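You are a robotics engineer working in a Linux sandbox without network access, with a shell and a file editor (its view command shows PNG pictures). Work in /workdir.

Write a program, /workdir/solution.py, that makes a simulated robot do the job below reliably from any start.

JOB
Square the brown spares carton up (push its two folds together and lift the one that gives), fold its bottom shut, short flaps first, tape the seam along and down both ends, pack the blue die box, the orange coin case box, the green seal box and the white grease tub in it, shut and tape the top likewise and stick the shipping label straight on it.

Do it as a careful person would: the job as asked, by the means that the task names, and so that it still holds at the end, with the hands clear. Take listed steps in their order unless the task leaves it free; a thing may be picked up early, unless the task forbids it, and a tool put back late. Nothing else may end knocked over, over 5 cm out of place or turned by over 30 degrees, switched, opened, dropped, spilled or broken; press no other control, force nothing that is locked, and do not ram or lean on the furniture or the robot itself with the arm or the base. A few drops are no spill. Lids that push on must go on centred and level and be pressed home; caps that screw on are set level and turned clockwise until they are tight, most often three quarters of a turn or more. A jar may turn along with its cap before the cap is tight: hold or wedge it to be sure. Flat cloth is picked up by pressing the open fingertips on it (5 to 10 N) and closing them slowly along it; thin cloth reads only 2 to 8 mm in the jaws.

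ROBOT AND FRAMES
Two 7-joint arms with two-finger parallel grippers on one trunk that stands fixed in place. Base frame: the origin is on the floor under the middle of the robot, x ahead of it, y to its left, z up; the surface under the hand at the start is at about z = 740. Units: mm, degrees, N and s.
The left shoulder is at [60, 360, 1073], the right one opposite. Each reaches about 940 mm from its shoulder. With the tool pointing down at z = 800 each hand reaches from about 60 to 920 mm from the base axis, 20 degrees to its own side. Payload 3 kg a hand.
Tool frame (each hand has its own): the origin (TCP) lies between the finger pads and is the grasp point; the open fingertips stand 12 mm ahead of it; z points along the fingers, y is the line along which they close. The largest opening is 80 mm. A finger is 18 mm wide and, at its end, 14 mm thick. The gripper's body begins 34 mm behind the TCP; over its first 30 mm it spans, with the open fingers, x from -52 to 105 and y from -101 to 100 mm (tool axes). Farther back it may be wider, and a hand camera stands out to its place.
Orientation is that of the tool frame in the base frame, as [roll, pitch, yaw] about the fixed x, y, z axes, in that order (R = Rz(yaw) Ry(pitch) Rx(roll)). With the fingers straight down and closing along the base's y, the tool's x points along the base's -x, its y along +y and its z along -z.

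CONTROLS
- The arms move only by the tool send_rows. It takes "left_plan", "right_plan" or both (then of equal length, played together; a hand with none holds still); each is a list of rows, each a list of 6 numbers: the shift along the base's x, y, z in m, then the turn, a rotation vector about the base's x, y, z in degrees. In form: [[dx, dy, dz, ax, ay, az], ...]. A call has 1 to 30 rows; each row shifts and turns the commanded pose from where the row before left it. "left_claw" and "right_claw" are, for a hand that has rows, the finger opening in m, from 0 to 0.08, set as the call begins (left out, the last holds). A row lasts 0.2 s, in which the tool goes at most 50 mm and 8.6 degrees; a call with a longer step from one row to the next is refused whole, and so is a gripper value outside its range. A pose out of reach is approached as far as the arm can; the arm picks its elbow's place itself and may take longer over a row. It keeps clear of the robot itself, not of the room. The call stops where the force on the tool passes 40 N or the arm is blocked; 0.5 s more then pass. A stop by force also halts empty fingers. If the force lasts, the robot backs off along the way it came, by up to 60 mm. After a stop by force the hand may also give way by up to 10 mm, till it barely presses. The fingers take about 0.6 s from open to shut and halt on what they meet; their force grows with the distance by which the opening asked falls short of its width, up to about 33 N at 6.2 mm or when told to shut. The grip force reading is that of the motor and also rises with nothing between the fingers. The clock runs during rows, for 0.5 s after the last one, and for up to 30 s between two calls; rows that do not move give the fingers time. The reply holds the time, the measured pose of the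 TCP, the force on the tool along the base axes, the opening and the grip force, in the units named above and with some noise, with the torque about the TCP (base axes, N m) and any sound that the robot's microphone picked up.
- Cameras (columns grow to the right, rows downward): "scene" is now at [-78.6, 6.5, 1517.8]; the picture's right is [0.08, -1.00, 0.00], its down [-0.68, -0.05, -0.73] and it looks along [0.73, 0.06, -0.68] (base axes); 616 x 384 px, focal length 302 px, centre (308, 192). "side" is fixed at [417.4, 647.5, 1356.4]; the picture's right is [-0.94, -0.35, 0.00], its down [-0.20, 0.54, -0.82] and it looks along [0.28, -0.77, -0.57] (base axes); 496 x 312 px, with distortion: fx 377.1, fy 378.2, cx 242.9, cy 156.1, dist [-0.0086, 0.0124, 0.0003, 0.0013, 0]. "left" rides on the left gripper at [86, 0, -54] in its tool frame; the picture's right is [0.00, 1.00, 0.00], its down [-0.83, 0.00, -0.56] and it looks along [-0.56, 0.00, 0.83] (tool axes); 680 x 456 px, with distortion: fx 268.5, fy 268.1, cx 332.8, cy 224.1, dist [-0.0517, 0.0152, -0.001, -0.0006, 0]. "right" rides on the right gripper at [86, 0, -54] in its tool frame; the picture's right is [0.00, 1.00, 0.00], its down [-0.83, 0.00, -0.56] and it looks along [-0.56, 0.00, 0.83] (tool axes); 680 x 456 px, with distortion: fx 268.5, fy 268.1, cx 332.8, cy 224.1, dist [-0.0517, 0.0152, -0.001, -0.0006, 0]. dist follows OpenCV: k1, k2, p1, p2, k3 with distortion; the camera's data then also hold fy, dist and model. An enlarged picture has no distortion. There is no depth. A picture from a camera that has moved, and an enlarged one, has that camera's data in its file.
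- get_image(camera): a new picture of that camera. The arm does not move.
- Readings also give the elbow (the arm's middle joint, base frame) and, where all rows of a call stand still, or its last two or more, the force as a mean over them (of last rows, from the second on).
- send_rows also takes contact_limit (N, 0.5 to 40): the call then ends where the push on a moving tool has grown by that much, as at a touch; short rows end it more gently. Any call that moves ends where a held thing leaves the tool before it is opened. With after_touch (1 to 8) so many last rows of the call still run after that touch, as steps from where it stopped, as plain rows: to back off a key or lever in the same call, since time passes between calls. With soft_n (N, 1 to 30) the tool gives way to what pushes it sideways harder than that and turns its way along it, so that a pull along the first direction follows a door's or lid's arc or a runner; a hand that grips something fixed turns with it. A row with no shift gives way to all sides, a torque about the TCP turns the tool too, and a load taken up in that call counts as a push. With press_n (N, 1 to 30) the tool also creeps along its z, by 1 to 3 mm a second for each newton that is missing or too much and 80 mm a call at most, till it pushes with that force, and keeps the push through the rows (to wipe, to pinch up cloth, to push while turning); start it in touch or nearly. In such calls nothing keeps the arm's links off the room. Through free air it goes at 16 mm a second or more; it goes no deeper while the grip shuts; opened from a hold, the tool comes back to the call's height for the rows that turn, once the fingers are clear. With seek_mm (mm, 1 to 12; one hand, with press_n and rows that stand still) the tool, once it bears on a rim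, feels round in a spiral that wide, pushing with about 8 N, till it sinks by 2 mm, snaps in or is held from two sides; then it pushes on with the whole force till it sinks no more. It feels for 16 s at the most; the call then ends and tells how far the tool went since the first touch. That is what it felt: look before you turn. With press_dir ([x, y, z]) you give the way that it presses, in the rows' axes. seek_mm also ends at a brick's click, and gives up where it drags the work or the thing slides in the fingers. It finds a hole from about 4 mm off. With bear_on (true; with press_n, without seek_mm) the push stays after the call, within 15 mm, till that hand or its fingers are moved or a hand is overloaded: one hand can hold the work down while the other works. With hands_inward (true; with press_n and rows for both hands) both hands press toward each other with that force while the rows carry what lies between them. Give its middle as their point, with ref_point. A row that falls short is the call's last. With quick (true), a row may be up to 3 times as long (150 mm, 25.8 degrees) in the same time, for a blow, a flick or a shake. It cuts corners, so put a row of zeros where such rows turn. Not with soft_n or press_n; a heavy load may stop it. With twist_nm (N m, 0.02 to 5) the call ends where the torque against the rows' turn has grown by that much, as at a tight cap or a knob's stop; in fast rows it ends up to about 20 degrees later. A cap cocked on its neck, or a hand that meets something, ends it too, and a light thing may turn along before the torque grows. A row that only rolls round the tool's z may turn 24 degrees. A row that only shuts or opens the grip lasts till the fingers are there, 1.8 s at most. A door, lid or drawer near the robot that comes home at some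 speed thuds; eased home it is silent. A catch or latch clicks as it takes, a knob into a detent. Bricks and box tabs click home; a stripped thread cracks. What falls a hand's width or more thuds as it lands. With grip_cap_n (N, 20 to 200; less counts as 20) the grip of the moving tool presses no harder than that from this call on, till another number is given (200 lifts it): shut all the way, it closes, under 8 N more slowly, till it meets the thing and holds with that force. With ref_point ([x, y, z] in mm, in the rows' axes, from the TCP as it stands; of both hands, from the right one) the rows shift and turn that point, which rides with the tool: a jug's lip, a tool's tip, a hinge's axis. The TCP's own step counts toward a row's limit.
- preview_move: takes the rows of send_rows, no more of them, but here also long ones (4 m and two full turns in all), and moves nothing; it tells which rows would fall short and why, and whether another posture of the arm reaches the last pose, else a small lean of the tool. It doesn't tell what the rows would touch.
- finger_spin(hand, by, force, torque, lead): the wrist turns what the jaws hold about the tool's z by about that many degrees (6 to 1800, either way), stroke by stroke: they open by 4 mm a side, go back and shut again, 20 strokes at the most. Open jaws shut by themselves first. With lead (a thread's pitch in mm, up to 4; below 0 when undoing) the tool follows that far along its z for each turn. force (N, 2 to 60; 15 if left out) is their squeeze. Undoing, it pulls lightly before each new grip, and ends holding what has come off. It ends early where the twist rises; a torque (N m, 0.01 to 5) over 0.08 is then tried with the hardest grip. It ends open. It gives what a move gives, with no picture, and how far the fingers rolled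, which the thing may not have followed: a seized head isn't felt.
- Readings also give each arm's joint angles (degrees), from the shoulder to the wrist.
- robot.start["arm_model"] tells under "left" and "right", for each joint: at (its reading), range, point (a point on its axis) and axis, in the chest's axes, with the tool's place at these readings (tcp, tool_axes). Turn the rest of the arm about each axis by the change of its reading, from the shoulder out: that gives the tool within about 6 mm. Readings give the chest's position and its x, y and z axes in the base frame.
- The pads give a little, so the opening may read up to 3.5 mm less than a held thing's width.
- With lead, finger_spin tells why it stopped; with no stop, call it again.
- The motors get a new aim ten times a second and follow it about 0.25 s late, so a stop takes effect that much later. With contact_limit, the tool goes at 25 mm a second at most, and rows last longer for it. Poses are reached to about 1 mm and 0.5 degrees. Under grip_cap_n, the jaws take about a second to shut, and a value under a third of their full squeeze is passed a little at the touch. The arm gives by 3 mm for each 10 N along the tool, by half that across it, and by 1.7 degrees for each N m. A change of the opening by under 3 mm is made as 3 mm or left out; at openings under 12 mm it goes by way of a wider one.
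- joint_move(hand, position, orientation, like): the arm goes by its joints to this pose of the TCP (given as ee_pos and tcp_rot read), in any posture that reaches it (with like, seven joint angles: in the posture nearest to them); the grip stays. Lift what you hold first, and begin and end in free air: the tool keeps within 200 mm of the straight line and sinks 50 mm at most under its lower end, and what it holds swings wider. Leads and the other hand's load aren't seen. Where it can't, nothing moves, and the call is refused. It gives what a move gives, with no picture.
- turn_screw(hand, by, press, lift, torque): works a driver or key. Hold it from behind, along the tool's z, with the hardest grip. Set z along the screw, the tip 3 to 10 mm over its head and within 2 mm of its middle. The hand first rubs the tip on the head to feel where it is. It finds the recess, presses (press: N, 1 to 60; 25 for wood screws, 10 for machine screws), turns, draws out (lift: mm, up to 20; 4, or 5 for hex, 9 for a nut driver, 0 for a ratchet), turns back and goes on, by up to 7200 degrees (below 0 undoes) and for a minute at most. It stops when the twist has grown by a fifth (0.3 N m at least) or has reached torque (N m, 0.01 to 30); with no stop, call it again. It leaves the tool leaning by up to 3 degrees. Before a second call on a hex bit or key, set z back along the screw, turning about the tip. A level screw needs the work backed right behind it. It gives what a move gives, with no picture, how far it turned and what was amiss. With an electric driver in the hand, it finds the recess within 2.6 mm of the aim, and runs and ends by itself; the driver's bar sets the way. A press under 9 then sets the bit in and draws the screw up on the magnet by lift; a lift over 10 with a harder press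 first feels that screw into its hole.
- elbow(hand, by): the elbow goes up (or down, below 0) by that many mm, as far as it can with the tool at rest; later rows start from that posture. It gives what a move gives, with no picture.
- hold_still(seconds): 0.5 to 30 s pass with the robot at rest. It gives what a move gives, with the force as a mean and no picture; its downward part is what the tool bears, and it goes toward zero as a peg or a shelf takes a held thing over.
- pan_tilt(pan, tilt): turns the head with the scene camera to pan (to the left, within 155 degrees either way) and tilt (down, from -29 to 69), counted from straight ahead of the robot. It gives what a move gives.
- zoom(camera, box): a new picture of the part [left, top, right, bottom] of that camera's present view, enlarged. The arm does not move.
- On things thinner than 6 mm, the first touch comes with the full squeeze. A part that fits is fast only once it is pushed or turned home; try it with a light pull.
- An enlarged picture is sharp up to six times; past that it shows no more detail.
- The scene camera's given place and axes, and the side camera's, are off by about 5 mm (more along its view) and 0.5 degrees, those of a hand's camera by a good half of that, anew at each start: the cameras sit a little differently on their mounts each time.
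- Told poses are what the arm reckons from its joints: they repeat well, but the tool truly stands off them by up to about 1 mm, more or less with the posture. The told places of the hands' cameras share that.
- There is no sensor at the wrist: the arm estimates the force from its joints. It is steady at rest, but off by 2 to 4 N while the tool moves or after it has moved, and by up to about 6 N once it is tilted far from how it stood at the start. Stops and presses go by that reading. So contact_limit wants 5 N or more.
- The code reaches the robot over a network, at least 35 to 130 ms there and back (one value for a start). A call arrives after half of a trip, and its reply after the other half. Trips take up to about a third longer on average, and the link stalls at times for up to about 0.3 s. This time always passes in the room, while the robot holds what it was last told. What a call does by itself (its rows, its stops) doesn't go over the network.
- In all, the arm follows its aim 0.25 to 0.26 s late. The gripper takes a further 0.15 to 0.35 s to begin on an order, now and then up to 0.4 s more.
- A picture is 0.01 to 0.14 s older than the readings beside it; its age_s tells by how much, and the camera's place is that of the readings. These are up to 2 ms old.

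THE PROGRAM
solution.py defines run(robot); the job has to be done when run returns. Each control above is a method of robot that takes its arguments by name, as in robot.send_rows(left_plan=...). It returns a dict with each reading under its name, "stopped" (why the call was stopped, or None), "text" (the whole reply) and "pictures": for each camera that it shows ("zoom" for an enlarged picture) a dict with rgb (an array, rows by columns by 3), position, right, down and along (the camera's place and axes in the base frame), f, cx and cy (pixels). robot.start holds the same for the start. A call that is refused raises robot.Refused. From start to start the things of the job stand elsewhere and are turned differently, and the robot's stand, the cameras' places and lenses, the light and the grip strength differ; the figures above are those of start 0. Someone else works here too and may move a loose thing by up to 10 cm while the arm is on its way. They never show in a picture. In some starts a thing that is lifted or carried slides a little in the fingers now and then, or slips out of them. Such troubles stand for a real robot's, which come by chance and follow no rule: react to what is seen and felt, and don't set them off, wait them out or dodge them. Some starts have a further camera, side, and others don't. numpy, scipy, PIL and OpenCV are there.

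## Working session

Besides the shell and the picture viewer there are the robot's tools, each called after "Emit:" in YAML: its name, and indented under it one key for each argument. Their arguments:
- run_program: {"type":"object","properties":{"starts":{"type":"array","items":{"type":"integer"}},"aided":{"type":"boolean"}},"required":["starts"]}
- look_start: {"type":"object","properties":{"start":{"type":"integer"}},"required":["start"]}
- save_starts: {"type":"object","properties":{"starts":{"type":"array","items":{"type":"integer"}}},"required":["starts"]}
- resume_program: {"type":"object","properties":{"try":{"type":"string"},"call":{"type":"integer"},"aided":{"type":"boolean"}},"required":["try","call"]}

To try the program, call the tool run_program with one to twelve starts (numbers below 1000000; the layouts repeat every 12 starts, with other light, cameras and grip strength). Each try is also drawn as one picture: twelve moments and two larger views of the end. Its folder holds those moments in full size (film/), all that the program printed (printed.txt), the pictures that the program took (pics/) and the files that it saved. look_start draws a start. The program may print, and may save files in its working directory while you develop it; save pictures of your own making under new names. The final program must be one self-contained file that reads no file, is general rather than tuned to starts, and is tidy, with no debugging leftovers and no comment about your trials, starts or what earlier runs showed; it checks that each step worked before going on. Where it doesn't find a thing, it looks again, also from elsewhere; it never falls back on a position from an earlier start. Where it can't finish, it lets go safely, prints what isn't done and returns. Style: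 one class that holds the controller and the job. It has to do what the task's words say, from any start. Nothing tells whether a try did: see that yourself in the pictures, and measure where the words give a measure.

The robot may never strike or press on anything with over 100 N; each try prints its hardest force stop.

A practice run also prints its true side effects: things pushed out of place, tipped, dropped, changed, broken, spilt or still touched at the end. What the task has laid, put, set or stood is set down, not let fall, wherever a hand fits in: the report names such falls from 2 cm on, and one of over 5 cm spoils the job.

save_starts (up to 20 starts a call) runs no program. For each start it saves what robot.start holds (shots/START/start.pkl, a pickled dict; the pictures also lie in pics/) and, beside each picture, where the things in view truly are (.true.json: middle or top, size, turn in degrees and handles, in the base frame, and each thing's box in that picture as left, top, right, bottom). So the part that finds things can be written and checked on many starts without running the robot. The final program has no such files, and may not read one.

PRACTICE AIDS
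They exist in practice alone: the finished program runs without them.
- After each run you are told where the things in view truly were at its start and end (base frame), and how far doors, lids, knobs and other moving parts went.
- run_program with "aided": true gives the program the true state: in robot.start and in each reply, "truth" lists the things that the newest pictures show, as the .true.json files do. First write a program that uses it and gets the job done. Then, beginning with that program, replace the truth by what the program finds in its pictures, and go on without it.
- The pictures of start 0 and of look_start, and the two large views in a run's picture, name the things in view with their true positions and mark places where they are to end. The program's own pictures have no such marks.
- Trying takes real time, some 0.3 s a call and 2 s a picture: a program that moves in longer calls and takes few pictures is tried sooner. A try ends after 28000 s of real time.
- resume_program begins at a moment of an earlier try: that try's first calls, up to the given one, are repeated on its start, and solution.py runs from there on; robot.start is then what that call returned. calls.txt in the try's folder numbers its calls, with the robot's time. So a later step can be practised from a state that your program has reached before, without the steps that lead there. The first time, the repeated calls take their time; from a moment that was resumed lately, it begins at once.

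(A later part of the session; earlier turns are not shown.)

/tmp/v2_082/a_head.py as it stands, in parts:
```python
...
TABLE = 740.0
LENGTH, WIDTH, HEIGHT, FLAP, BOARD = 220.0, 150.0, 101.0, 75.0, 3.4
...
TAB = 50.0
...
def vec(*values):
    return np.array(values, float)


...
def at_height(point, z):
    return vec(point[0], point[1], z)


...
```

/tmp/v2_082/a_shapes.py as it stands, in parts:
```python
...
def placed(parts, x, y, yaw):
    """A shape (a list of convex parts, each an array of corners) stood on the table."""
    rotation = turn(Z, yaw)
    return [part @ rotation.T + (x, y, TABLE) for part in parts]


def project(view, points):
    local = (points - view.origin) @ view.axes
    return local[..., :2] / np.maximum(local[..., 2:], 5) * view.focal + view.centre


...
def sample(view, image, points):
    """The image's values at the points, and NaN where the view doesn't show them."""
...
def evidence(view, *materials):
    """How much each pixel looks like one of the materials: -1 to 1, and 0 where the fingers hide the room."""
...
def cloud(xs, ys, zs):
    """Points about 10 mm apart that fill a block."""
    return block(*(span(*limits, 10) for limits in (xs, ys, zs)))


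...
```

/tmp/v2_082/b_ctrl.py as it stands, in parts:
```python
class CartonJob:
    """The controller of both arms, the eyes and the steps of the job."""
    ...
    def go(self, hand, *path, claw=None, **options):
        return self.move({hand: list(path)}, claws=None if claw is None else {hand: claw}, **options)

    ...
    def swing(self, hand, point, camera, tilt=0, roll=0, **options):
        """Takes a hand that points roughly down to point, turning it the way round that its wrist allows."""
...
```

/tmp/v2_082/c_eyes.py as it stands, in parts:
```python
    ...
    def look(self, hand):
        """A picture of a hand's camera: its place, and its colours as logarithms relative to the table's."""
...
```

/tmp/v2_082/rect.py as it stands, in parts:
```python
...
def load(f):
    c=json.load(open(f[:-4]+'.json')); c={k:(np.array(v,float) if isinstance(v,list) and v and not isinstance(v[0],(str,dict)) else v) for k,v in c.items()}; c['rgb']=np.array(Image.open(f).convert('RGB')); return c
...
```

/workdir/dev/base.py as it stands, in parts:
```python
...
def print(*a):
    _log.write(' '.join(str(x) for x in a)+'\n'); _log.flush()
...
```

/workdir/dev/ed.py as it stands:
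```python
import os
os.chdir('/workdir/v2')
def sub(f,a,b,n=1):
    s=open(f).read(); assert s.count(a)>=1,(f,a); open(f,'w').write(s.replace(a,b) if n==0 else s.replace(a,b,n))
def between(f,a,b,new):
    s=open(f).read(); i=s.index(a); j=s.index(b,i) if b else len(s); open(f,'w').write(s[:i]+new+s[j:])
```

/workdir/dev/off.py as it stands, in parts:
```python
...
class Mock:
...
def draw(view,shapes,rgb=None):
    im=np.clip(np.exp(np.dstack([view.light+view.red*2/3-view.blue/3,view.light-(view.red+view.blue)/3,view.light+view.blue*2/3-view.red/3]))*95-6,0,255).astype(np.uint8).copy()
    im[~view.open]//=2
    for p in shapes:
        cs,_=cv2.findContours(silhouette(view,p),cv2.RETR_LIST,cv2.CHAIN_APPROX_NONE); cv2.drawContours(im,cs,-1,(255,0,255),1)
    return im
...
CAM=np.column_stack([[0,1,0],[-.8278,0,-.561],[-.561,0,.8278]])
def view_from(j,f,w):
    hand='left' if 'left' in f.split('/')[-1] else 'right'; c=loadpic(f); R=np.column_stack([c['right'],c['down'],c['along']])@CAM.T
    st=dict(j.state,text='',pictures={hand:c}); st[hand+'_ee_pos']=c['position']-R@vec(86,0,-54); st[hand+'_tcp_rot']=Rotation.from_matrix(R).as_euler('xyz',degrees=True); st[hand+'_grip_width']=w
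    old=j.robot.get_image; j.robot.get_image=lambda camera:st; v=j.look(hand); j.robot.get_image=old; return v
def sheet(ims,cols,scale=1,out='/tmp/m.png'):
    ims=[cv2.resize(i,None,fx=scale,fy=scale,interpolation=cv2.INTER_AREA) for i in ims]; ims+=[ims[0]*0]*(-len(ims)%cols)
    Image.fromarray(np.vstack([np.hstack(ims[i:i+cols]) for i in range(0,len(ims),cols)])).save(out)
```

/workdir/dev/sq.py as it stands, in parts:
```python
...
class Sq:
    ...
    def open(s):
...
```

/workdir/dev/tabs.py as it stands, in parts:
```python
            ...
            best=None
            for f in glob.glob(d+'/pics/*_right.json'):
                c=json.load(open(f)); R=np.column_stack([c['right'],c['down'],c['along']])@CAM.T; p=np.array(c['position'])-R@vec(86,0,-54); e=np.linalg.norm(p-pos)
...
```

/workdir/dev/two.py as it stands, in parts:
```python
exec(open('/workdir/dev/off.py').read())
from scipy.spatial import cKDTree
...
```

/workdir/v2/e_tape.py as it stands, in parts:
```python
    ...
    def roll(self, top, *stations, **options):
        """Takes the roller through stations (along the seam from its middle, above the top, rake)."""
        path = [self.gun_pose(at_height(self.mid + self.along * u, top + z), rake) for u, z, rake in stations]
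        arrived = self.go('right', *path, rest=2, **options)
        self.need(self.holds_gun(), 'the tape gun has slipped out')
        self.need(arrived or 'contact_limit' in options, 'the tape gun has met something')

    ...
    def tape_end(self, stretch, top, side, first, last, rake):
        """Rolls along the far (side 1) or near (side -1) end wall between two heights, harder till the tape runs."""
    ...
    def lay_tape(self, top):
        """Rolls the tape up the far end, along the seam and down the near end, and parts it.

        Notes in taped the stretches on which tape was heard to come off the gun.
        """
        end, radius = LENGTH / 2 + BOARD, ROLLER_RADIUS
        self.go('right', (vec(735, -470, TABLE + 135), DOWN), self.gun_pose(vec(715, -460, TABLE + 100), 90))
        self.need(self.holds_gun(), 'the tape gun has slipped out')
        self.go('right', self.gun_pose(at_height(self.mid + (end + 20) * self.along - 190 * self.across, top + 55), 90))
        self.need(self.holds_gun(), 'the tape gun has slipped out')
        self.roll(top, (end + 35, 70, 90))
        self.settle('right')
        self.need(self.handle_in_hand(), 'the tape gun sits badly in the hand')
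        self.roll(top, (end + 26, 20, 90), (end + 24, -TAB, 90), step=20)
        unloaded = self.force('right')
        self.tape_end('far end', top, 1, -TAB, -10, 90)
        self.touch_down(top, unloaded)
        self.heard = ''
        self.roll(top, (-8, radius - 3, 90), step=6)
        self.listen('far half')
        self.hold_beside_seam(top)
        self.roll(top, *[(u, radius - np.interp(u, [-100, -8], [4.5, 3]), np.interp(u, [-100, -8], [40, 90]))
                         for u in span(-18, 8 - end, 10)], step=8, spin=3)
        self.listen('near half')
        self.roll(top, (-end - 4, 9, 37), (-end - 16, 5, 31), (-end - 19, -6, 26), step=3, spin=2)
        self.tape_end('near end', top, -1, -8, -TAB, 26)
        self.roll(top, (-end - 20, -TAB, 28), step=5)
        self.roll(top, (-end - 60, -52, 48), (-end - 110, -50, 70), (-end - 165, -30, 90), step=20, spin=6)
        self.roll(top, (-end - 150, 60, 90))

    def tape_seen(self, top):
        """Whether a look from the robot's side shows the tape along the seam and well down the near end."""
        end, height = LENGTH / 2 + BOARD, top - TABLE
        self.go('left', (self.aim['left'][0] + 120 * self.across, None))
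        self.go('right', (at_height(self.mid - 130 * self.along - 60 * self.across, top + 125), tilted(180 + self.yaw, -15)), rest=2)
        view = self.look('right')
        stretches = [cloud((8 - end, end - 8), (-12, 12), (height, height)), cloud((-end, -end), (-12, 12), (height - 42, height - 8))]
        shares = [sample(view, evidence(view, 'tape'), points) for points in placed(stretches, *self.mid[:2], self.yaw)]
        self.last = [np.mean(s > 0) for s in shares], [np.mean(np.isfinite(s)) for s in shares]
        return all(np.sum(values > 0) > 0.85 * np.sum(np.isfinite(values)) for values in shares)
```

View /workdir/runs/083_start51/film.png

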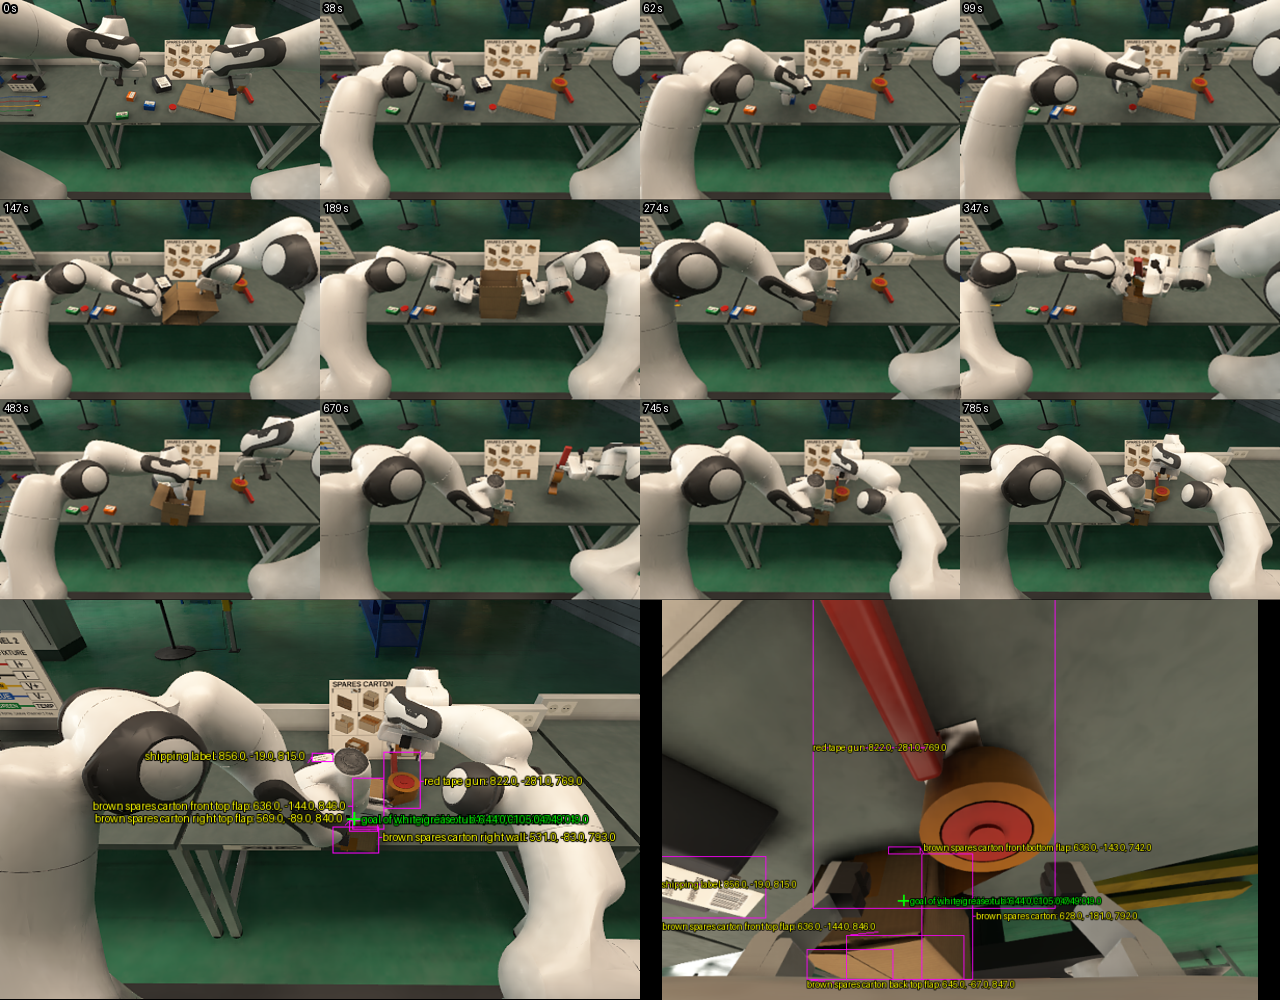

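```bash
cd /workdir; dev/lg 083_start55 4 all | sed -n 8,62p | cut -c1-130; echo; dev/lg 083_start52 5 all | sed -n 10,36p | cut -c1-130
```

```text
   carton [635.0, -187.0, 866.0] yaw -15.0 tilt 90 111 | lbf=89 rbf=92 lw=87 rw=87
#112 236s fold_long_fl l[709  -7 972] w60 r[ 671 -242  971] w60 
#113 238s fold_long_fl l[700 -32 976] w60 r[ 678 -216  975] w60 
#114 241s fold_long_fl l[693 -64 971] e[2.3 3.2 1.4] F[0 7 1] w60 r[ 689 -184  969] e[ 1.  -3.3 -0.3] F[-2 -9  2] w60 
#115 245s fold_long_fl l[685 -88 937] e[0.9 0.9 3.6] F[0 4 5] w60 r[ 696 -160  936] e[ 1.1 -1.7  2.8] F[-2 -7  9] w60 
#116 248s fold_long_fl l[ 700  -30 1034] w60 
#117 252s hold_seam l[579 -40 975] w50 
#118 258s hold_seam l[565 -88 934] e[-0.5 -0.9  5.2] F[ 0  1 10] w50 
#119 259s hold_seam r[ 670 -244 1023] w60 
== 5 tape the bottom @119 259s
#120 262s swing r[ 720 -560  920] w80 
  gun [ 744.9 -620.3] 16.1 g0.94 err [-1.1  0.7] 1.1
#122 264s swing r[ 745 -621  829] w80 
  gun [ 740.  -622.7] 15.4 g0.89 err [-6.  -1.7] 0.4
#124 266s swing r[ 743 -622  814] w52 
#125 268s grip_gun r[ 743 -622  768] w52 
#126 270s grip_gun r[ 743 -622  769] w22 
#127 271s rise r[ 743 -622  798] w22 
#128 273s swing r[ 735 -480  809] w22 
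#129 278s lay_tape r[ 748 -470 1017] F[-1 -3 -6] w22 
#130 279s lay_tape r[ 762 -344 1153] F[-2 -3 -5] w22 
#131 281s roll r[ 831 -165 1168] F[-2 -2 -6] w22 
  in hand 18.2 [0.  0.  1.5] true 18.7 [-2.1 -0.4  2.2]
#133 284s roll r[ 818 -164 1048] F[ 0 -2 -4] w22 
#134 286s roll r[ 800 -159 1048] F[ 2 -2 -4] w23 
#135 289s roll r[ 797 -158 1087] F[ 3 -3 -6] w23 
  listen far end 0 False
#136 291s roll r[ 815 -162 1087] F[-2 -3 -6] w22 
#137 296s roll r[ 796 -158 1047] e[ 1.9 -2.1 -0.9] F[ 2 -4 -5] w23 
#138 299s roll r[ 793 -157 1086] F[ 1 -4 -7] w23 
  listen far end 0 False
#139 301s roll r[ 815 -162 1086] e[ 0.3 -0.2 -2.1] F[-2 -2 -6] w22 
#140 306s roll r[ 791 -156 1046] F[ 3 -4 -5] w23 
#141 309s roll r[ 788 -155 1085] e[ 1.9 -1.1 -2.7] F[ 2 -4 -7] w24 rip
  listen far end 1 True
#142 312s roll r[ 790 -154 1119] e[-0.2  0.6 -2.6] F[-1 -3 -5] w22 
#143 314s roll r[ 790 -155 1116] F[-2 -2 -4] w22 rip
#144 315s touch_down l[566 -88 933] e[-0.  -0.6  5.1] F[-3 -1  9] w50 
#145 317s roll r[ 785 -150 1115] w22 
#146 318s roll r[ 785 -151 1116] e[-0.3  0.1  2.6] w22 
#147 320s roll r[ 784 -152 1115] e[-0.4 -0.1  3.4] F[ 0 -2  4] w22 
#148 324s roll r[ 680 -122 1116] e[ 0.3 -1.9  3.7] F[ 0 -4  6] w22 rip, rip, rip
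  listen far half 3 True
#149 329s hold_beside_ l[603  94 976] w50 
#150 332s hold_beside_ l[645 -44 934] e[ 0.1 -0.6  8.1] F[-4  2 17] w80 
#152 341s roll r[ 441  -51 1071] w22 rip, riprip, rip, rip
  listen near half 5 True
#153 348s roll r[ 386  -34 1024] F[ 0 -2 -6] w22 
#154 350s roll r[ 400  -37 1021] F[-5 -1 -6] w23 
#155 353s roll r[403 -39 980] F[-4 -1 -5] w23 
  listen near end 0 False
   q right [-28 -24  71 164 160  66 -34]
#156 355s roll r[385 -33 979] F[-1 -4 -5] w23 
#157 360s roll r[ 404  -40 1021] F[-5 -2 -7] w24 
#158 363s roll r[408 -41 980] F[-4 -1 -5] w24 

#219 525s swing r[ 734 -480  811] w22 
#220 530s lay_tape r[ 746 -471 1018] F[ 0 -4 -4] w22 
#221 531s lay_tape r[ 757 -345 1154] F[ 0 -4 -1] w22 
#222 533s roll r[ 824 -166 1169] F[ 0 -4 -3] w22 
  in hand 0.7 [ 0.  0. -1.] true 0.6 [-5.4  0.3  1.5]
#224 536s roll r[ 814 -161 1048] F[ 0 -4 -3] w22 
#225 538s roll r[ 796 -157 1048] F[ 6 -6 -1] w22 
#226 541s roll r[ 793 -157 1087] e[ 1.9 -2.  -0.3] F[ 4 -4 -5] w23 rip, rip
  listen far end 2 True
#227 544s roll r[ 786 -154 1121] F[ 1 -4 -1] w22 
#228 546s roll r[ 786 -154 1113] w22 rip
#229 547s touch_down l[561 -89 933] e[ 0.8 -1.   4.6] F[-1 -1  7] w50 
#230 549s roll r[ 779 -151 1114] F[ 1 -4  2] w22 
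#231 551s roll r[ 779 -151 1114] F[ 1 -5  6] w22 
#232 555s roll r[ 675 -120 1113] F[ 2 -4  7] w22 rip, rip, rip
  listen far half 3 True
#233 560s hold_beside_ l[596  93 975] w50 
#234 562s hold_beside_ l[640 -45 934] e[ 0.3 -0.6  8. ] F[-4  2 18] w80 
#236 572s roll r[ 435  -50 1071] F[ 2 -5  3] w22 rip, rip, riprip, rip
  listen near half 5 True
#237 578s roll r[ 380  -34 1024] F[ 1 -4  0] w22 
#238 581s roll r[ 394  -38 1022] F[-6 -1 -1] w22 rip
#239 584s roll r[397 -38 980] F[-5 -2  1] w23 rip
  listen near end 1 True
   q right [-33  -6  61 162 134  78 -44]
#240 585s roll r[384 -35 985] F[ 2 -4 -1] w23 
#241 589s roll r[ 415  -45 1073] F[ 0 -4 -2] w22 snap
```

```bash
cd /workdir; for r in 069 072 083; do for d in runs/${r}_start*; do echo -n "$(basename $d): "; grep -E "^  in hand|listen (far|near) end|^== 9|cover" $d/log.txt | sed -E 's/  in hand ([-0-9.]+) \[ *([-0-9.]+).*true [-0-9.]+ \[ *([-0-9.]+).*/d\1(\2,\3)/; s/  listen far end ([0-9]+).*/F\1/; s/  listen near end ([0-9]+).*/N\1/; s/== 9.*/|/; s/  cover (T|F).*/c\1/' | tr '\n' ' ' | cut -c1-230; echo; done; done 2>/dev/null | grep -v ': $'
```

```text
069_start24: d7.3(0.,-2.) F1 N1 d6.9(-2.8,-2.5) cT | d7.1(0.,-4.6) d18.0(0.,-59.8) d6.9(0.,-4.5) d-0.2(0.,-5.9) F2 N2 d-0.1(-6.9,-6.4) cT 

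069_start25: d10.3(0.,-4.5) F2 N1 d10.1(-2.9,-4.3) cT | d7.1(0.,-4.6) F2 N2 d7.2(-3.9,-4.9) cT 

069_start26: d9.2(0.,-3.5) F1 N1 d10.3(-3.9,-5.7) cT | d14.7(0.,-5.) d14.4(0.,-4.8) d14.3(0.,-3.6) d13.1(0.,-3.9) d18.0(0.,-4.5) d18.0(0.,-3.9) d18.0(0.,-5.4) d18.0(0.,-5.3) d18.0(0.,-5.3) d18.0(0.,-4.3) 

069_start27: d10.4(0.,-5.1) F2 N1 d9.9(-4.2,-6.7) cT | d0.1(0.,-5.9) F2 N2 d0.6(-6.3,-9.1) cT 

069_start28: d0.6(0.,-4.8) F2 N1 d0.4(-4.6,-6.) cT | d0.4(0.,-4.9) F2 N2 d0.6(-4.5,-6.9) cT 

069_start29: d18.0(0.,-6.) d-3.3(0.,-5.9) d13.4(0.,-5.9) d-3.2(0.,-5.8) d18.0(0.,-5.2) d-3.2(0.,-5.4) d18.0(0.,-5.7) d18.0(0.,-6.) d18.0(0.,-5.1) d18.0(0.,-5.6) 

069_start30: d0.2(0.,-5.4) F2 N1 d0.0(-3.7,-7.7) cT | 

069_start31: d18.0(0.,-3.6) d18.0(0.,-4.1) d18.0(0.,-3.7) d18.0(0.,-4.8) d18.0(0.,-3.4) d18.0(0.,-5.4) d18.0(0.,-5.2) d18.0(0.,-6.2) d18.0(0.,-3.9) d18.0(0.,-5.1) 

069_start32: d0.1(0.,-3.1) F2 N1 d-0.2(-1.9,-4.7) cT | d0.2(0.,-2.9) F1 N2 d0.2(-5.4,-3.7) cT 

069_start33: d-0.2(0.,-5.2) F1 N1 d-0.3(-6.7,-5.3) cT | d-0.4(0.,-5.) F2 N2 d-0.0(-4.,-3.4) cT 

069_start35: d-0.0(0.,-3.9) F2 N1 d-0.2(-2.9,-4.6) cT | d-0.1(0.,-3.7) F2 N2 d0.1(-3.7,-4.2) cT 

072_start25: d7.6(0.,-3.3) F2 N1 d7.5(-2.8,-3.5) cT | d12.6(0.,-4.4) F2 N2 d12.5(-3.3,-5.4) cT 

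072_start26: d14.2(0.,-2.6) F2 N1 d13.3(-2.9,-4.7) cT | d18.2(0.,-5.6) F2 N2 d18.2(-5.5,-8.1) cT 

072_start31: d18.2(0.,-4.) F1 N1 d17.8(-3.7,-6.8) cT | d18.2(0.,-4.4) F2 N2 d18.1(-4.3,-8.6) cT 

072_start37: d6.6(0.,-3.5) F2 N1 d6.1(-1.3,-5.) cT | d6.9(0.,-6.3) F2 N2 d6.6(-5.2,-6.1) cT 

072_start38: d7.4(0.,-3.3) F2 N1 d7.0(-1.5,-4.1) cT | d6.9(0.,-3.5) F1 N2 d6.8(-2.5,-3.) cT 

072_start39: d-0.0(0.,-5.4) F2 N1 d0.0(-6.6,-4.8) cT 

072_start40: d18.2(0.,-6.2) F2 N1 d18.0(-5.9,-8.1) cT | d8.8(0.,-5.5) F1 N2 d9.3(-6.9,-7.9) cT 

072_start41: d-0.4(0.,-5.3) F2 N1 d-0.7(-4.7,-5.7) cT | d-0.2(0.,-3.3) F2 N2 d0.2(-3.5,-4.3) cT 

072_start42: d-0.5(0.,-5.8) F1 N1 d-0.4(-4.1,-5.7) cT | d-0.1(0.,-4.5) F2 N2 d0.0(-3.8,-4.6) cT 

072_start43: d-0.3(0.,-2.6) F1 N1 d-0.7(-2.,-3.7) cT 

072_start44: d-0.1(0.,-6.) F2 N1 d-0.1(-3.6,-6.5) cT | d-0.6(0.,-4.9) F2 N2 d-0.2(-5.,-5.5) cT 

083_start45: d0.0(0.,-4.2) F2 N1 d-0.2(-4.1,-4.5) cT | d0.2(0.,-3.6) F1 N2 d0.2(-1.2,-3.9) cF d0.3(0.,-4.9) F2 N2 d0.4(-4.8,-5.6) cF d-0.1(0.,-4.8) F2 N2 d0.2(-3.4,-4.7) cF d0.5(0.,-5.1) F2 N2 d0.8(-4.9,-5.6) cT 

083_start46: d17.7(0.,-5.) F1 N1 d16.5(-4.7,-7.9) cF d17.9(0.,-4.3) F0 N1 d17.4(-4.8,-7.5) cT | d13.4(0.,-2.7) F0 F1 N2 d13.2(-3.,-7.9) cT 

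083_start47: d0.2(0.,-5.7) F2 N1 d-0.3(-3.6,-5.3) cT | d0.8(0.,-24.2) d-0.7(0.,-1.7) d0.1(0.,-3.9) F2 N2 d0.3(-3.7,-4.2) cT 

083_start48: d0.0(0.,-7.2) F1 N1 d0.0(-7.,-8.4) cT | d0.3(0.,-6.6) F2 N2 d0.1(-4.9,-6.8) cT 

083_start49: d7.0(0.,-3.7) F2 N1 d6.7(-4.1,-5.5) cT | d6.8(0.,-6.1) F2 N2 d10.9(-5.8,-6.8) cT 

083_start50: d7.3(0.,-4.1) F1 N1 d7.2(-4.3,-4.1) cT | d0.2(0.,-5.3) F2 N2 d0.0(-3.2,-5.1) cT 

083_start51: d0.6(0.,-5.8) F2 N2 d0.3(-7.9,-6.5) cT | 

083_start52: d0.7(0.,-5.4) F2 N1 d0.5(-5.3,-7.4) cT | d0.7(0.,-2.7) F1 N2 d4.4(-3.2,-5.4) cT 

083_start53: d0.7(0.,-2.7) F1 N1 d-0.1(-2.,-5.8) cT | d0.9(0.,-6.1) F2 N2 d0.8(-4.4,-11.2) cT 

083_start54: d-0.6(0.,-4.3) F2 N1 d-1.0(-3.3,-4.9) cT | d-0.5(0.,-3.9) F2 N2 d-1.0(-1.7,-4.2) cT 

083_start55: d18.2(0.,-2.1) F0 F0 F1 N0 N0 N0 d18.2(-5.4,-11.) d18.2(0.,-4.8) F0 N0 N0 N0 d18.2(-4.4,-8.8) d18.2(0.,-3.8) F0 N0 N0 N0 d15.0(-2.5,2.) d18.2(0.,-3.) F1 N0 N0 N1 d18.2(-3.3,-7.6) cT | d18.2(0.,-4.) F0 F0 F1 N0 N0 N1 d18.2(-7.8,-11

083_start56: d1.0(0.,-7.9) F1 N1 d0.8(-7.5,-9.5) cT | d0.5(0.,-6.1) F2 N2 d0.6(-6.9,-8.4) cT 
```

```bash
cd /workdir; cat dev/off.py | cut -c1-200; cat > dev/ends.py <<'EOF'
# montage of the near-end pictures: ends.py run_start...
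exec(open('/workdir/dev/off.py').read())
import re
from PIL import Image
ims=[]
for pre in sys.argv[1:]:
  d=glob.glob(f'/workdir/runs/{pre}*')[0]; L=open(d+'/log.txt').read().split('\n'); used=set()
  for i,l in enumerate(L):
    if l.startswith('  cover'):
        pos=np.array([float(x) for x in L[i-1].split('r[')[1].split(']')[0].split()])
        for f in sorted(glob.glob(d+'/pics/*_right.json')):
            c=json.load(open(f)); R=np.column_stack([c['right'],c['down'],c['along']])@CAM.T; p=np.array(c['position'])-R@vec(86,0,-54)
            if np.linalg.norm(p-pos)<1.5 and f not in used: used.add(f); break
        im=np.array(Image.open(f[:-5]+'.png').convert('RGB'))[40:400,130:400].copy(); cv2.putText(im,pre[-2:]+l[7:9]+l.split('[[')[1].split(']')[0],(2,14),0,.45,(255,255,0)); ims.append(im)
while len(ims)%5: ims.append(ims[0]*0)
Image.fromarray(np.vstack([np.hstack(ims[i:i+5]) for i in range(0,len(ims),5)])).save('/tmp/m.png')
EOF
rm -f /tmp/m.png; python3 dev/ends.py 083_start45 083_start46 083_start55
```

```text
import sys,glob,json,pickle,time,numpy as np,cv2
src=''.join(open(f).read() for p in 'abcdefg' for f in sorted(glob.glob(f'/workdir/v2/{p}_*.py')))
exec(src)
np.set_printoptions(precision=1,suppress=True,linewidth=200)
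class Mock:
    def __init__(s,k):
        s.start=pickle.load(open(f'/workdir/shots/{k}/start.pkl','rb')); s.T={}
        for f in glob.glob(f'/workdir/shots/{k}/pics/*.true.json'):
            for t in json.load(open(f))['things']: s.T[t['name']]=t
    def get_image(s,camera): return dict(s.start,text='')
def draw(view,shapes,rgb=None):
    im=np.clip(np.exp(np.dstack([view.light+view.red*2/3-view.blue/3,view.light-(view.red+view.blue)/3,view.light+view.blue*2/3-view.red/3]))*95-6,0,255).astype(np.uint8).copy()
    im[~view.open]//=2
    for p in shapes:
        cs,_=cv2.findContours(silhouette(view,p),cv2.RETR_LIST,cv2.CHAIN_APPROX_NONE); cv2.drawContours(im,cs,-1,(255,0,255),1)
    return im
from PIL import Image
def loadpic(f):
    c=json.load(open(f[:-4]+'.json')); c={k:(np.array(v,float) if isinstance(v,list) and v and not isinstance(v[0],(str,dict)) else v) for k,v in c.items()}; c['rgb']=np.array(Image.open(f).convert('R
CAM=np.column_stack([[0,1,0],[-.8278,0,-.561],[-.561,0,.8278]])
def view_from(j,f,w):
    hand='left' if 'left' in f.split('/')[-1] else 'right'; c=loadpic(f); R=np.column_stack([c['right'],c['down'],c['along']])@CAM.T
    st=dict(j.state,text='',pictures={hand:c}); st[hand+'_ee_pos']=c['position']-R@vec(86,0,-54); st[hand+'_tcp_rot']=Rotation.from_matrix(R).as_euler('xyz',degrees=True); st[hand+'_grip_width']=w
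    old=j.robot.get_image; j.robot.get_image=lambda camera:st; v=j.look(hand); j.robot.get_image=old; return v
def sheet(ims,cols,scale=1,out='/tmp/m.png'):
    ims=[cv2.resize(i,None,fx=scale,fy=scale,interpolation=cv2.INTER_AREA) for i in ims]; ims+=[ims[0]*0]*(-len(ims)%cols)
    Image.fromarray(np.vstack([np.hstack(ims[i:i+cols]) for i in range(0,len(ims),cols)])).save(out)
```

View /tmp/m.png

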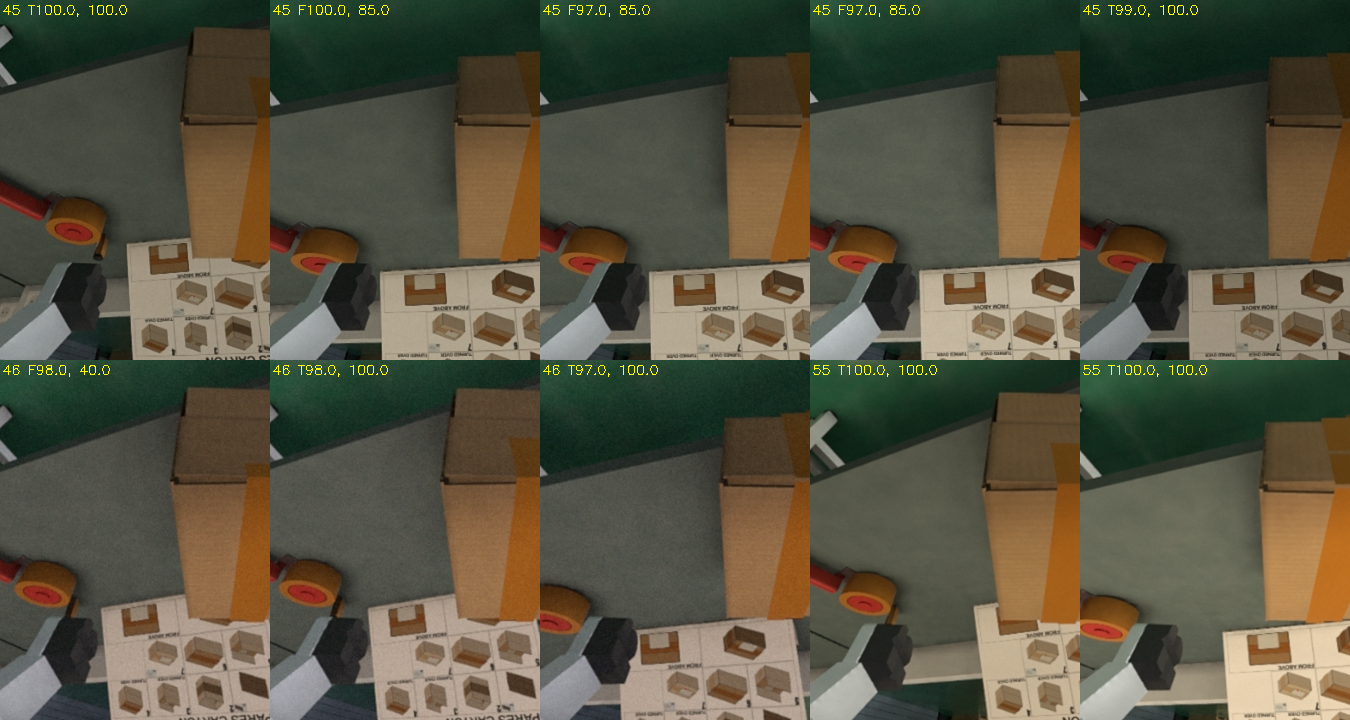

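```bash
cd /workdir; cat > /tmp/a.py <<'EOF'
exec(open('/workdir/dev/off.py').read())
import re
j=CartonJob(Mock(0)); ims=[]
for pre in ['083_start45','083_start55']:
  d=glob.glob(f'/workdir/runs/{pre}*')[0]; L=open(d+'/log.txt').read().split('\n'); used=set()
  for i,l in enumerate(L):
    if l.startswith('  cover'):
        c=next(x for x in L[i::-1] if x.startswith('  carton [')); m=re.match(r'  carton \[\s*(\S+)\s+(\S+)\s*\] (\S+)',c); mid=vec(float(m[1]),float(m[2]),740); yaw=float(m[3])
        pos=np.array([float(x) for x in L[i-1].split('r[')[1].split(']')[0].split()]); top=920.4 if pos[2]>1010 else 846.4
        for f in sorted(glob.glob(d+'/pics/*_right.json')):
            cc=json.load(open(f)); R=np.column_stack([cc['right'],cc['down'],cc['along']])@CAM.T; p=np.array(cc['position'])-R@vec(86,0,-54)
            if np.linalg.norm(p-pos)<1.5 and f not in used: used.add(f); break
        st=pickle.load(open(d+'/cp6.pkl','rb')); j.mount=st['mount']; j.table_tone=st['table_tone']
        v=view_from(j,f[:-5]+'.png',80); ev=evidence(v,'tape'); h=top-740
        im=draw(v,[]); 
        P=placed([cloud((-113.4,-113.4),(-12,12),(h-42,h-8))],*mid[:2],yaw)[0]
        e=(np.dstack([ev]*3)*127+128).astype(np.uint8)
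        for q in project(v,P): cv2.circle(e,tuple(int(x) for x in q.round()),1,(255,0,0),-1)
        ims.append(np.hstack([im[60:220,310:470],e[60:220,310:470]])); print(c[:90]); print(sample(v,v.red,P).mean(),sample(v,v.blue,P).mean(),sample(v,v.light,P).mean())
sheet(ims[:2]+ims[4:],2,2)
EOF
rm -f /tmp/m.png; python3 /tmp/a.py
```

```text
  carton [ 658.7 -113.4] -13.4 [] grade 0.91 err u 1.5 v 0.2 yaw -0.4
0.4548859 -0.8662775 -0.48079285
  carton [ 644.9 -109.2] -10.0 [] grade 0.92 err u -2.1 v 0.4 yaw 2.0
0.42307574 -0.80577487 -0.59152985
  carton [ 645.8 -110.1] -9.6 [] grade 0.92 err u -1.0 v 0.4 yaw 1.4
0.41968185 -0.799115 -0.5807147
  carton [ 646.8 -110.8] -9.6 [] grade 0.92 err u -1.9 v 0.5 yaw 1.4
0.4214526 -0.7858564 -0.5752193
  carton [ 647.4 -111.9] -9.4 [] grade 0.92 err u -2.4 v 0.3 yaw 1.6
0.44191712 -0.8714145 -0.640252
  carton [ 655.4 -108.6] -19.6 [] grade 0.93 err u 0.2 v 1.6 yaw -1.6
0.43962106 -0.852742 -0.41851002
  carton [ 645.3 -105.9] -13.6 [] grade 0.92 err u -3.9 v 1.0 yaw 1.4
0.41864404 -0.82043856 -0.5987088
```

View /tmp/m.png

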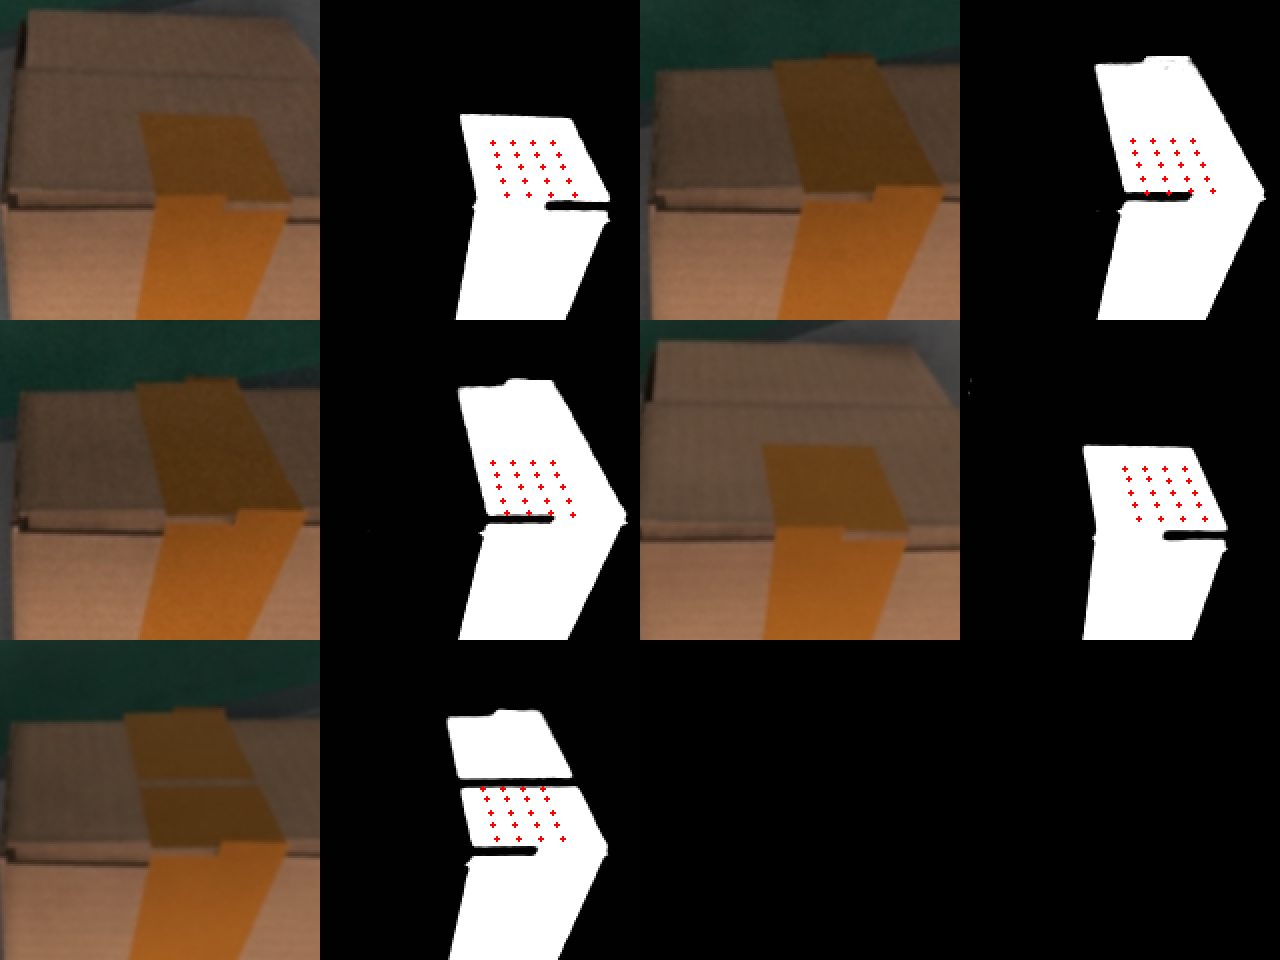

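```bash
cd /workdir; cat > /tmp/e.py <<'EOF'
exec(open('/workdir/dev/ed.py').read())
sub('e_tape.py',"""        self.roll(top, (-end - 4, 9, 37), (-end - 16, 5, 31), (-end - 19, -6, 26), step=3, spin=2)
        self.tape_end('near end', top, -1, -8, -TAB, 26)
""","""        self.roll(top, (-end - 4, 9, 35), (-end - 16, 5, 24), (-end - 19, -6, 12), step=3, spin=3)
        self.tape_end('near end', top, -1, -8, -TAB, 12)
""")
s=open('e_tape.py').read(); i=s.index('    def tape_seen(')
s=s[:i]+'''    def tape_seen(self, top):
        """Whether looks from both ends show the tape along the seam and well down the end walls."""
        end, height = LENGTH / 2 + BOARD, top - TABLE
        self.go('left', (self.aim['left'][0] + 120 * self.across, None))
        shares = []
        for side, beyond, camera, tilt in ((-1, 17, 180, -15), (1, 0, 350, 5)):
            spot = at_height(self.mid + side * (end + beyond) * self.along - 60 * self.across, top + 125)
            self.swing('right', spot, camera + self.yaw, tilt)
            view = self.look('right')
            stretches = [cloud((0, side * (end - 10)), (-10, 10), (height, height)),
                         cloud((side * end,) * 2, (-10, 10), (height - 38, height - 16))]
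            shares += [sample(view, evidence(view, 'tape'), points) for points in placed(stretches, *self.mid[:2], self.yaw)]
        self.last = [np.mean(s > 0) for s in shares], [np.mean(np.isfinite(s)) for s in shares]
        return all(np.sum(values > 0) >= 0.75 * np.sum(np.isfinite(values)) for values in shares)
'''
open('e_tape.py','w').write(s)
EOF
python3 /tmp/e.py; cd /workdir; sed -i "s/for x in n(l)\[:2\]))/for x in n(l)[:4]))/" dev/sm; v2/go 5 5 083_start55
```

```text
/workdir/runs/083_start55/cp5.pkl call 119
```

Emit:
resume_program:
  try: "083_start55"
  call: 119
  aided: true

```text
start 55: the program ran to its end; ended at 368 s after 52 calls; force stops 0; side effects: sp gun on the floor; sp carton back bottom is still touched; picture: runs/084_start55/film.png
truly, at the start (base frame, mm): brown spares carton middle [697.0, -230.0, 742.0], turned -100.0 degrees; blue die box middle [628.0, -48.0, 760.0], turned -16.0 degrees; brown spares carton inside top [654.0, -222.0, 818.0], turned -100.0 degrees; orange coin case box middle [638.0, 75.0, 757.0], turned -170.0 degrees; green seal box middle [721.0, 201.0, 752.0], turned 88.0 degrees; white grease tub middle [757.0, 55.0, 759.0], turned 48.0 degrees; shipping label middle [855.0, 32.0, 815.0], turned -87.0 degrees; brown spares carton back bottom flap middle [583.0, -361.0, 751.0], turned to 0.0 degrees (shut 90.0, open 0.0); brown spares carton front bottom flap middle [610.0, -214.0, 742.0], turned to 0.0 degrees (shut 90.0, open 0.0); brown spares carton back wall middle [671.0, -377.0, 751.0], turned to 178.0 degrees (shut 90.0, open 0.0); brown spares carton left bottom flap middle [620.0, -180.0, 748.0], turned to 0.0 degrees (shut 90.0, open 0.0); brown spares carton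 right wall middle [665.0, -412.0, 744.0], turned to 2.0 degrees (shut 90.0, open 0.0); brown spares carton left wall middle [704.0, -195.0, 748.0], turned to 2.0 degrees (shut 90.0, open 0.0); brown spares carton back top flap middle [758.0, -393.0, 751.0], turned to 0.0 degrees (shut 90.0, open 0.0); label feeder middle [881.0, 34.0, 777.0], turned -87.0 degrees; brown spares carton front top flap middle [785.0, -245.0, 742.0], turned to 0.0 degrees (shut 90.0, open 0.0)
truly, at the end (base frame, mm): brown spares carton middle [648.0, -182.0, 866.0], turned -12.0 degrees; blue die box middle [635.0, 403.0, 760.0], turned -14.0 degrees; brown spares carton inside top [665.0, -107.0, 911.0], turned -12.0 degrees; orange coin case box middle [636.0, 323.0, 757.0], turned -104.0 degrees; green seal box middle [635.0, 562.0, 752.0], turned 76.0 degrees; white grease tub middle [635.0, 478.0, 759.0], turned 123.0 degrees; shipping label middle [855.0, 32.0, 815.0], turned -87.0 degrees; brown spares carton back bottom flap middle [679.0, -71.0, 917.0], turned to 90.3 degrees (shut 90.0, open 0.0); brown spares carton left bottom flap middle [595.0, -93.0, 913.0], turned to 90.0 degrees (shut 90.0, open 0.0); brown spares carton back wall middle [687.0, -33.0, 866.0], turned to 92.2 degrees (shut 90.0, open 0.0); brown spares carton front bottom flap middle [656.0, -145.0, 917.0], turned to 90.1 degrees (shut 90.0, open 0.0); brown spares carton left wall middle [558.0, -83.0, 866.0], turned to 87.8 degrees (shut 90.0, open 0.0); brown spares carton right bottom flap middle [740.0, -122.0, 912.0], turned to 91.2 degrees (shut 90.0, open 0.0); brown spares carton back top flap middle [687.0, -33.0, 778.0], turned to 0.2 degrees (shut 90.0, open 0.0); brown spares carton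 right wall middle [777.0, -132.0, 866.0], turned to 87.8 degrees (shut 90.0, open 0.0); brown spares carton left top flap middle [558.0, -83.0, 781.0], turned to -0.0 degrees (shut 90.0, open 0.0)
truly, parts that move: brown spares carton back bottom flap turns from 90 (shut) to 0 (open) degrees: 0 at the start, 0 to 90.3 on the way, 90.3 at the end; brown spares carton front bottom flap turns from 90 (shut) to 0 (open) degrees: 0 at the start, 0 to 90.3 on the way, 90.1 at the end; brown spares carton back wall turns from 90 (shut) to 0 (open) degrees: 178 at the start, 45.7 to 178 on the way, 92.2 at the end; brown spares carton left bottom flap turns from 90 (shut) to 0 (open) degrees: 0 at the start, 0 to 151.3 on the way, 90 at the end; brown spares carton right wall turns from 90 (shut) to 0 (open) degrees: 2 at the start, 2 to 134.3 on the way, 87.8 at the end; brown spares carton left wall turns from 90 (shut) to 0 (open) degrees: 2 at the start, 2 to 134.3 on the way, 87.8 at the end; brown spares carton back top flap turns from 90 (shut) to 0 (open) degrees: 0 at the start, -0.8 to 2.2 on the way, 0.2 at the end; brown spares carton front top flap turns from 90 (shut) to 0 (open) degrees: 0 at the start, -0.8 to 2.1 on the way, 1.4 at the end
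```

```bash
cd /workdir; dev/lg 084_start55 5 all | sed -n 12,60p | cut -c1-150; dev/lg 083_start55 5 all | sed -n 44,60p | cut -c1-130
```

```text
#130 280s lay_tape r[ 763 -343 1153] F[-1 -2 -6] w22 
#131 282s roll r[ 831 -166 1168] F[-3 -2 -6] w22 
  in hand 18.2 [0.  0.  1.5] true 18.3 [-3.3 -0.6  2.1]
#133 285s roll r[ 818 -163 1048] F[-2 -2 -6] w22 
#134 287s roll r[ 800 -158 1049] F[ 3 -4 -6] w23 
#135 290s roll r[ 797 -157 1088] F[ 3 -4 -5] w23 
  listen far end 0 False
#136 292s roll r[ 815 -162 1088] F[-1 -2 -5] w22 
#137 298s roll r[ 796 -157 1048] e[ 2.  -1.2 -0.4] F[ 2 -5 -6] w23 
#138 300s roll r[ 792 -157 1087] F[ 2 -4 -7] w23 rip
  listen far end 1 True
#139 304s roll r[ 791 -155 1120] F[-1 -2 -5] w22 
#140 306s roll r[ 791 -155 1114] w22 rip
#141 307s touch_down l[565 -88 933] e[-0.6 -1.4  5. ] F[-3  2 12] w49 
#142 309s roll r[ 785 -152 1114] w22 
#143 310s roll r[ 785 -152 1114] w22 
#144 315s roll r[ 680 -122 1114] w22 rip, rip, rip
  listen far half 3 True
#145 319s hold_beside_ l[603  94 976] w50 
#146 322s hold_beside_ l[645 -44 934] e[ 0.2 -0.5  8.2] F[-4  1 16] w79 
#148 331s roll r[ 441  -51 1071] w22 rip, rip, riprip, rip
  listen near half 5 True
#150 341s roll r[364 -28 983] F[-2 -4 -6] w22 
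#151 344s roll r[377 -31 981] e[-2.3  0.2 -2. ] F[-6 -2 -5] w23 rip
#152 347s roll r[380 -32 939] e[-2.7  0.2 -1.4] F[-6  0 -6] w23 rip
  listen near end 1 True
   q right [ 77   0 -38 165 162  72 -74]
#153 350s roll r[388 -35 984] F[-1 -3 -6] w23 
#154 353s roll r[ 421  -45 1072] F[-1 -2 -6] w22 snap
#155 354s roll r[ 435  -50 1162] F[-2 -3 -4] w22 
   !! 156 ['right hand OOR: row 3 (row 3: joint 5, 6 at its end (1 is at the shoulder); short by 26.0 mm and 7.0 degrees)']
#156 356s lay_gun r[ 462 -101 1145] F[-1 -2 -6] w22 
  in hand 17.9 [-5.4  0.   1.5] true 16.7 [-6.4 -0.   2.3]
   !! 158 ['right hand OOR: row 1 (row 1: joint 5, 6 at its end (1 is at the shoulder); short by 39.0 mm and 7.0 degrees)']
#158 357s lay_gun r[ 463 -104 1142] F[-1 -2 -6] w22 
   !! 159 ['right hand OOR: row 5 (row 5: joint 5, 6 at its end (1 is at the shoulder); short by 6.0 mm and 1.0 degrees)']
#159 358s lower r[ 469 -118 1130] F[-1 -3 -5] w22 
   !! 160 ['right hand OOR: row 5 (row 5: joint 5, 6 at its end (1 is at the shoulder); short by 6.0 mm and 1.0 degrees)']
#160 360s lower r[ 476 -132 1119] F[-1 -3 -6] w22 
#161 362s release r[ 477 -131 1119] w52 thud
   !! 162 ['right hand OOR: row 1 (row 1: joint 5, 6 at its end (1 is at the shoulder); short by 11.0 mm and 0.0 degrees)']
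#162 363s lay_gun r[ 480 -138 1114] w52 
   !! 163 ['right hand OOR: row 1 (row 1: joint 5, 6 at its end (1 is at the shoulder); short by 34.0 mm and 7.0 degrees)']
#163 364s swing r[ 480 -139 1113] w80 
   !! 165 ['right hand OOR: row 1 (row 1: joint 5, 6 at its end (1 is at the shoulder); short by 37.0 mm and 7.0 degrees)']
#165 365s swing r[ 480 -140 1111] w80 
   !! 167 ['right hand OOR: row 1 (row 1: joint 5, 6 at its end (1 is at the shoulder); short by 25.0 mm and 7.0 degrees)']
#167 366s swing r[ 479 -141 1110] w80 
   !! 169 ['right hand OOR: row 1 (row 1: joint 5, 6 at its end (1 is at the shoulder); short by 35.0 mm and 6.0 degrees)']
#156 355s roll r[385 -33 979] F[-1 -4 -5] w23 
#157 360s roll r[ 404  -40 1021] F[-5 -2 -7] w24 
#158 363s roll r[408 -41 980] F[-4 -1 -5] w24 
  listen near end 0 False
   q right [-24 -19  65 163 158  64 -39]
#159 365s roll r[384 -34 980] F[-2 -4 -7] w24 
#160 370s roll r[ 409  -41 1021] F[-6 -2 -7] w24 rip
#161 373s roll r[413 -42 980] F[-4 -2 -6] w25 
  listen near end 0 False
   q right [-26 -18  65 162 157  64 -39]
#162 375s roll r[385 -34 980] F[-1 -2 -6] w25 
#163 376s roll r[389 -35 985] F[-2 -3 -6] w25 
#164 380s roll r[ 421  -46 1072] F[-2 -2 -6] w22 snap
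#165 381s roll r[ 435  -49 1162] F[-3 -3 -6] w22 
#166 385s lay_gun r[ 640 -451 1039] w22 
  in hand 18.2 [-5.4  0.   1.5] true 18.2 [-11.    0.3   3.7]
#168 387s lay_gun r[ 742 -624  824] w22 
```

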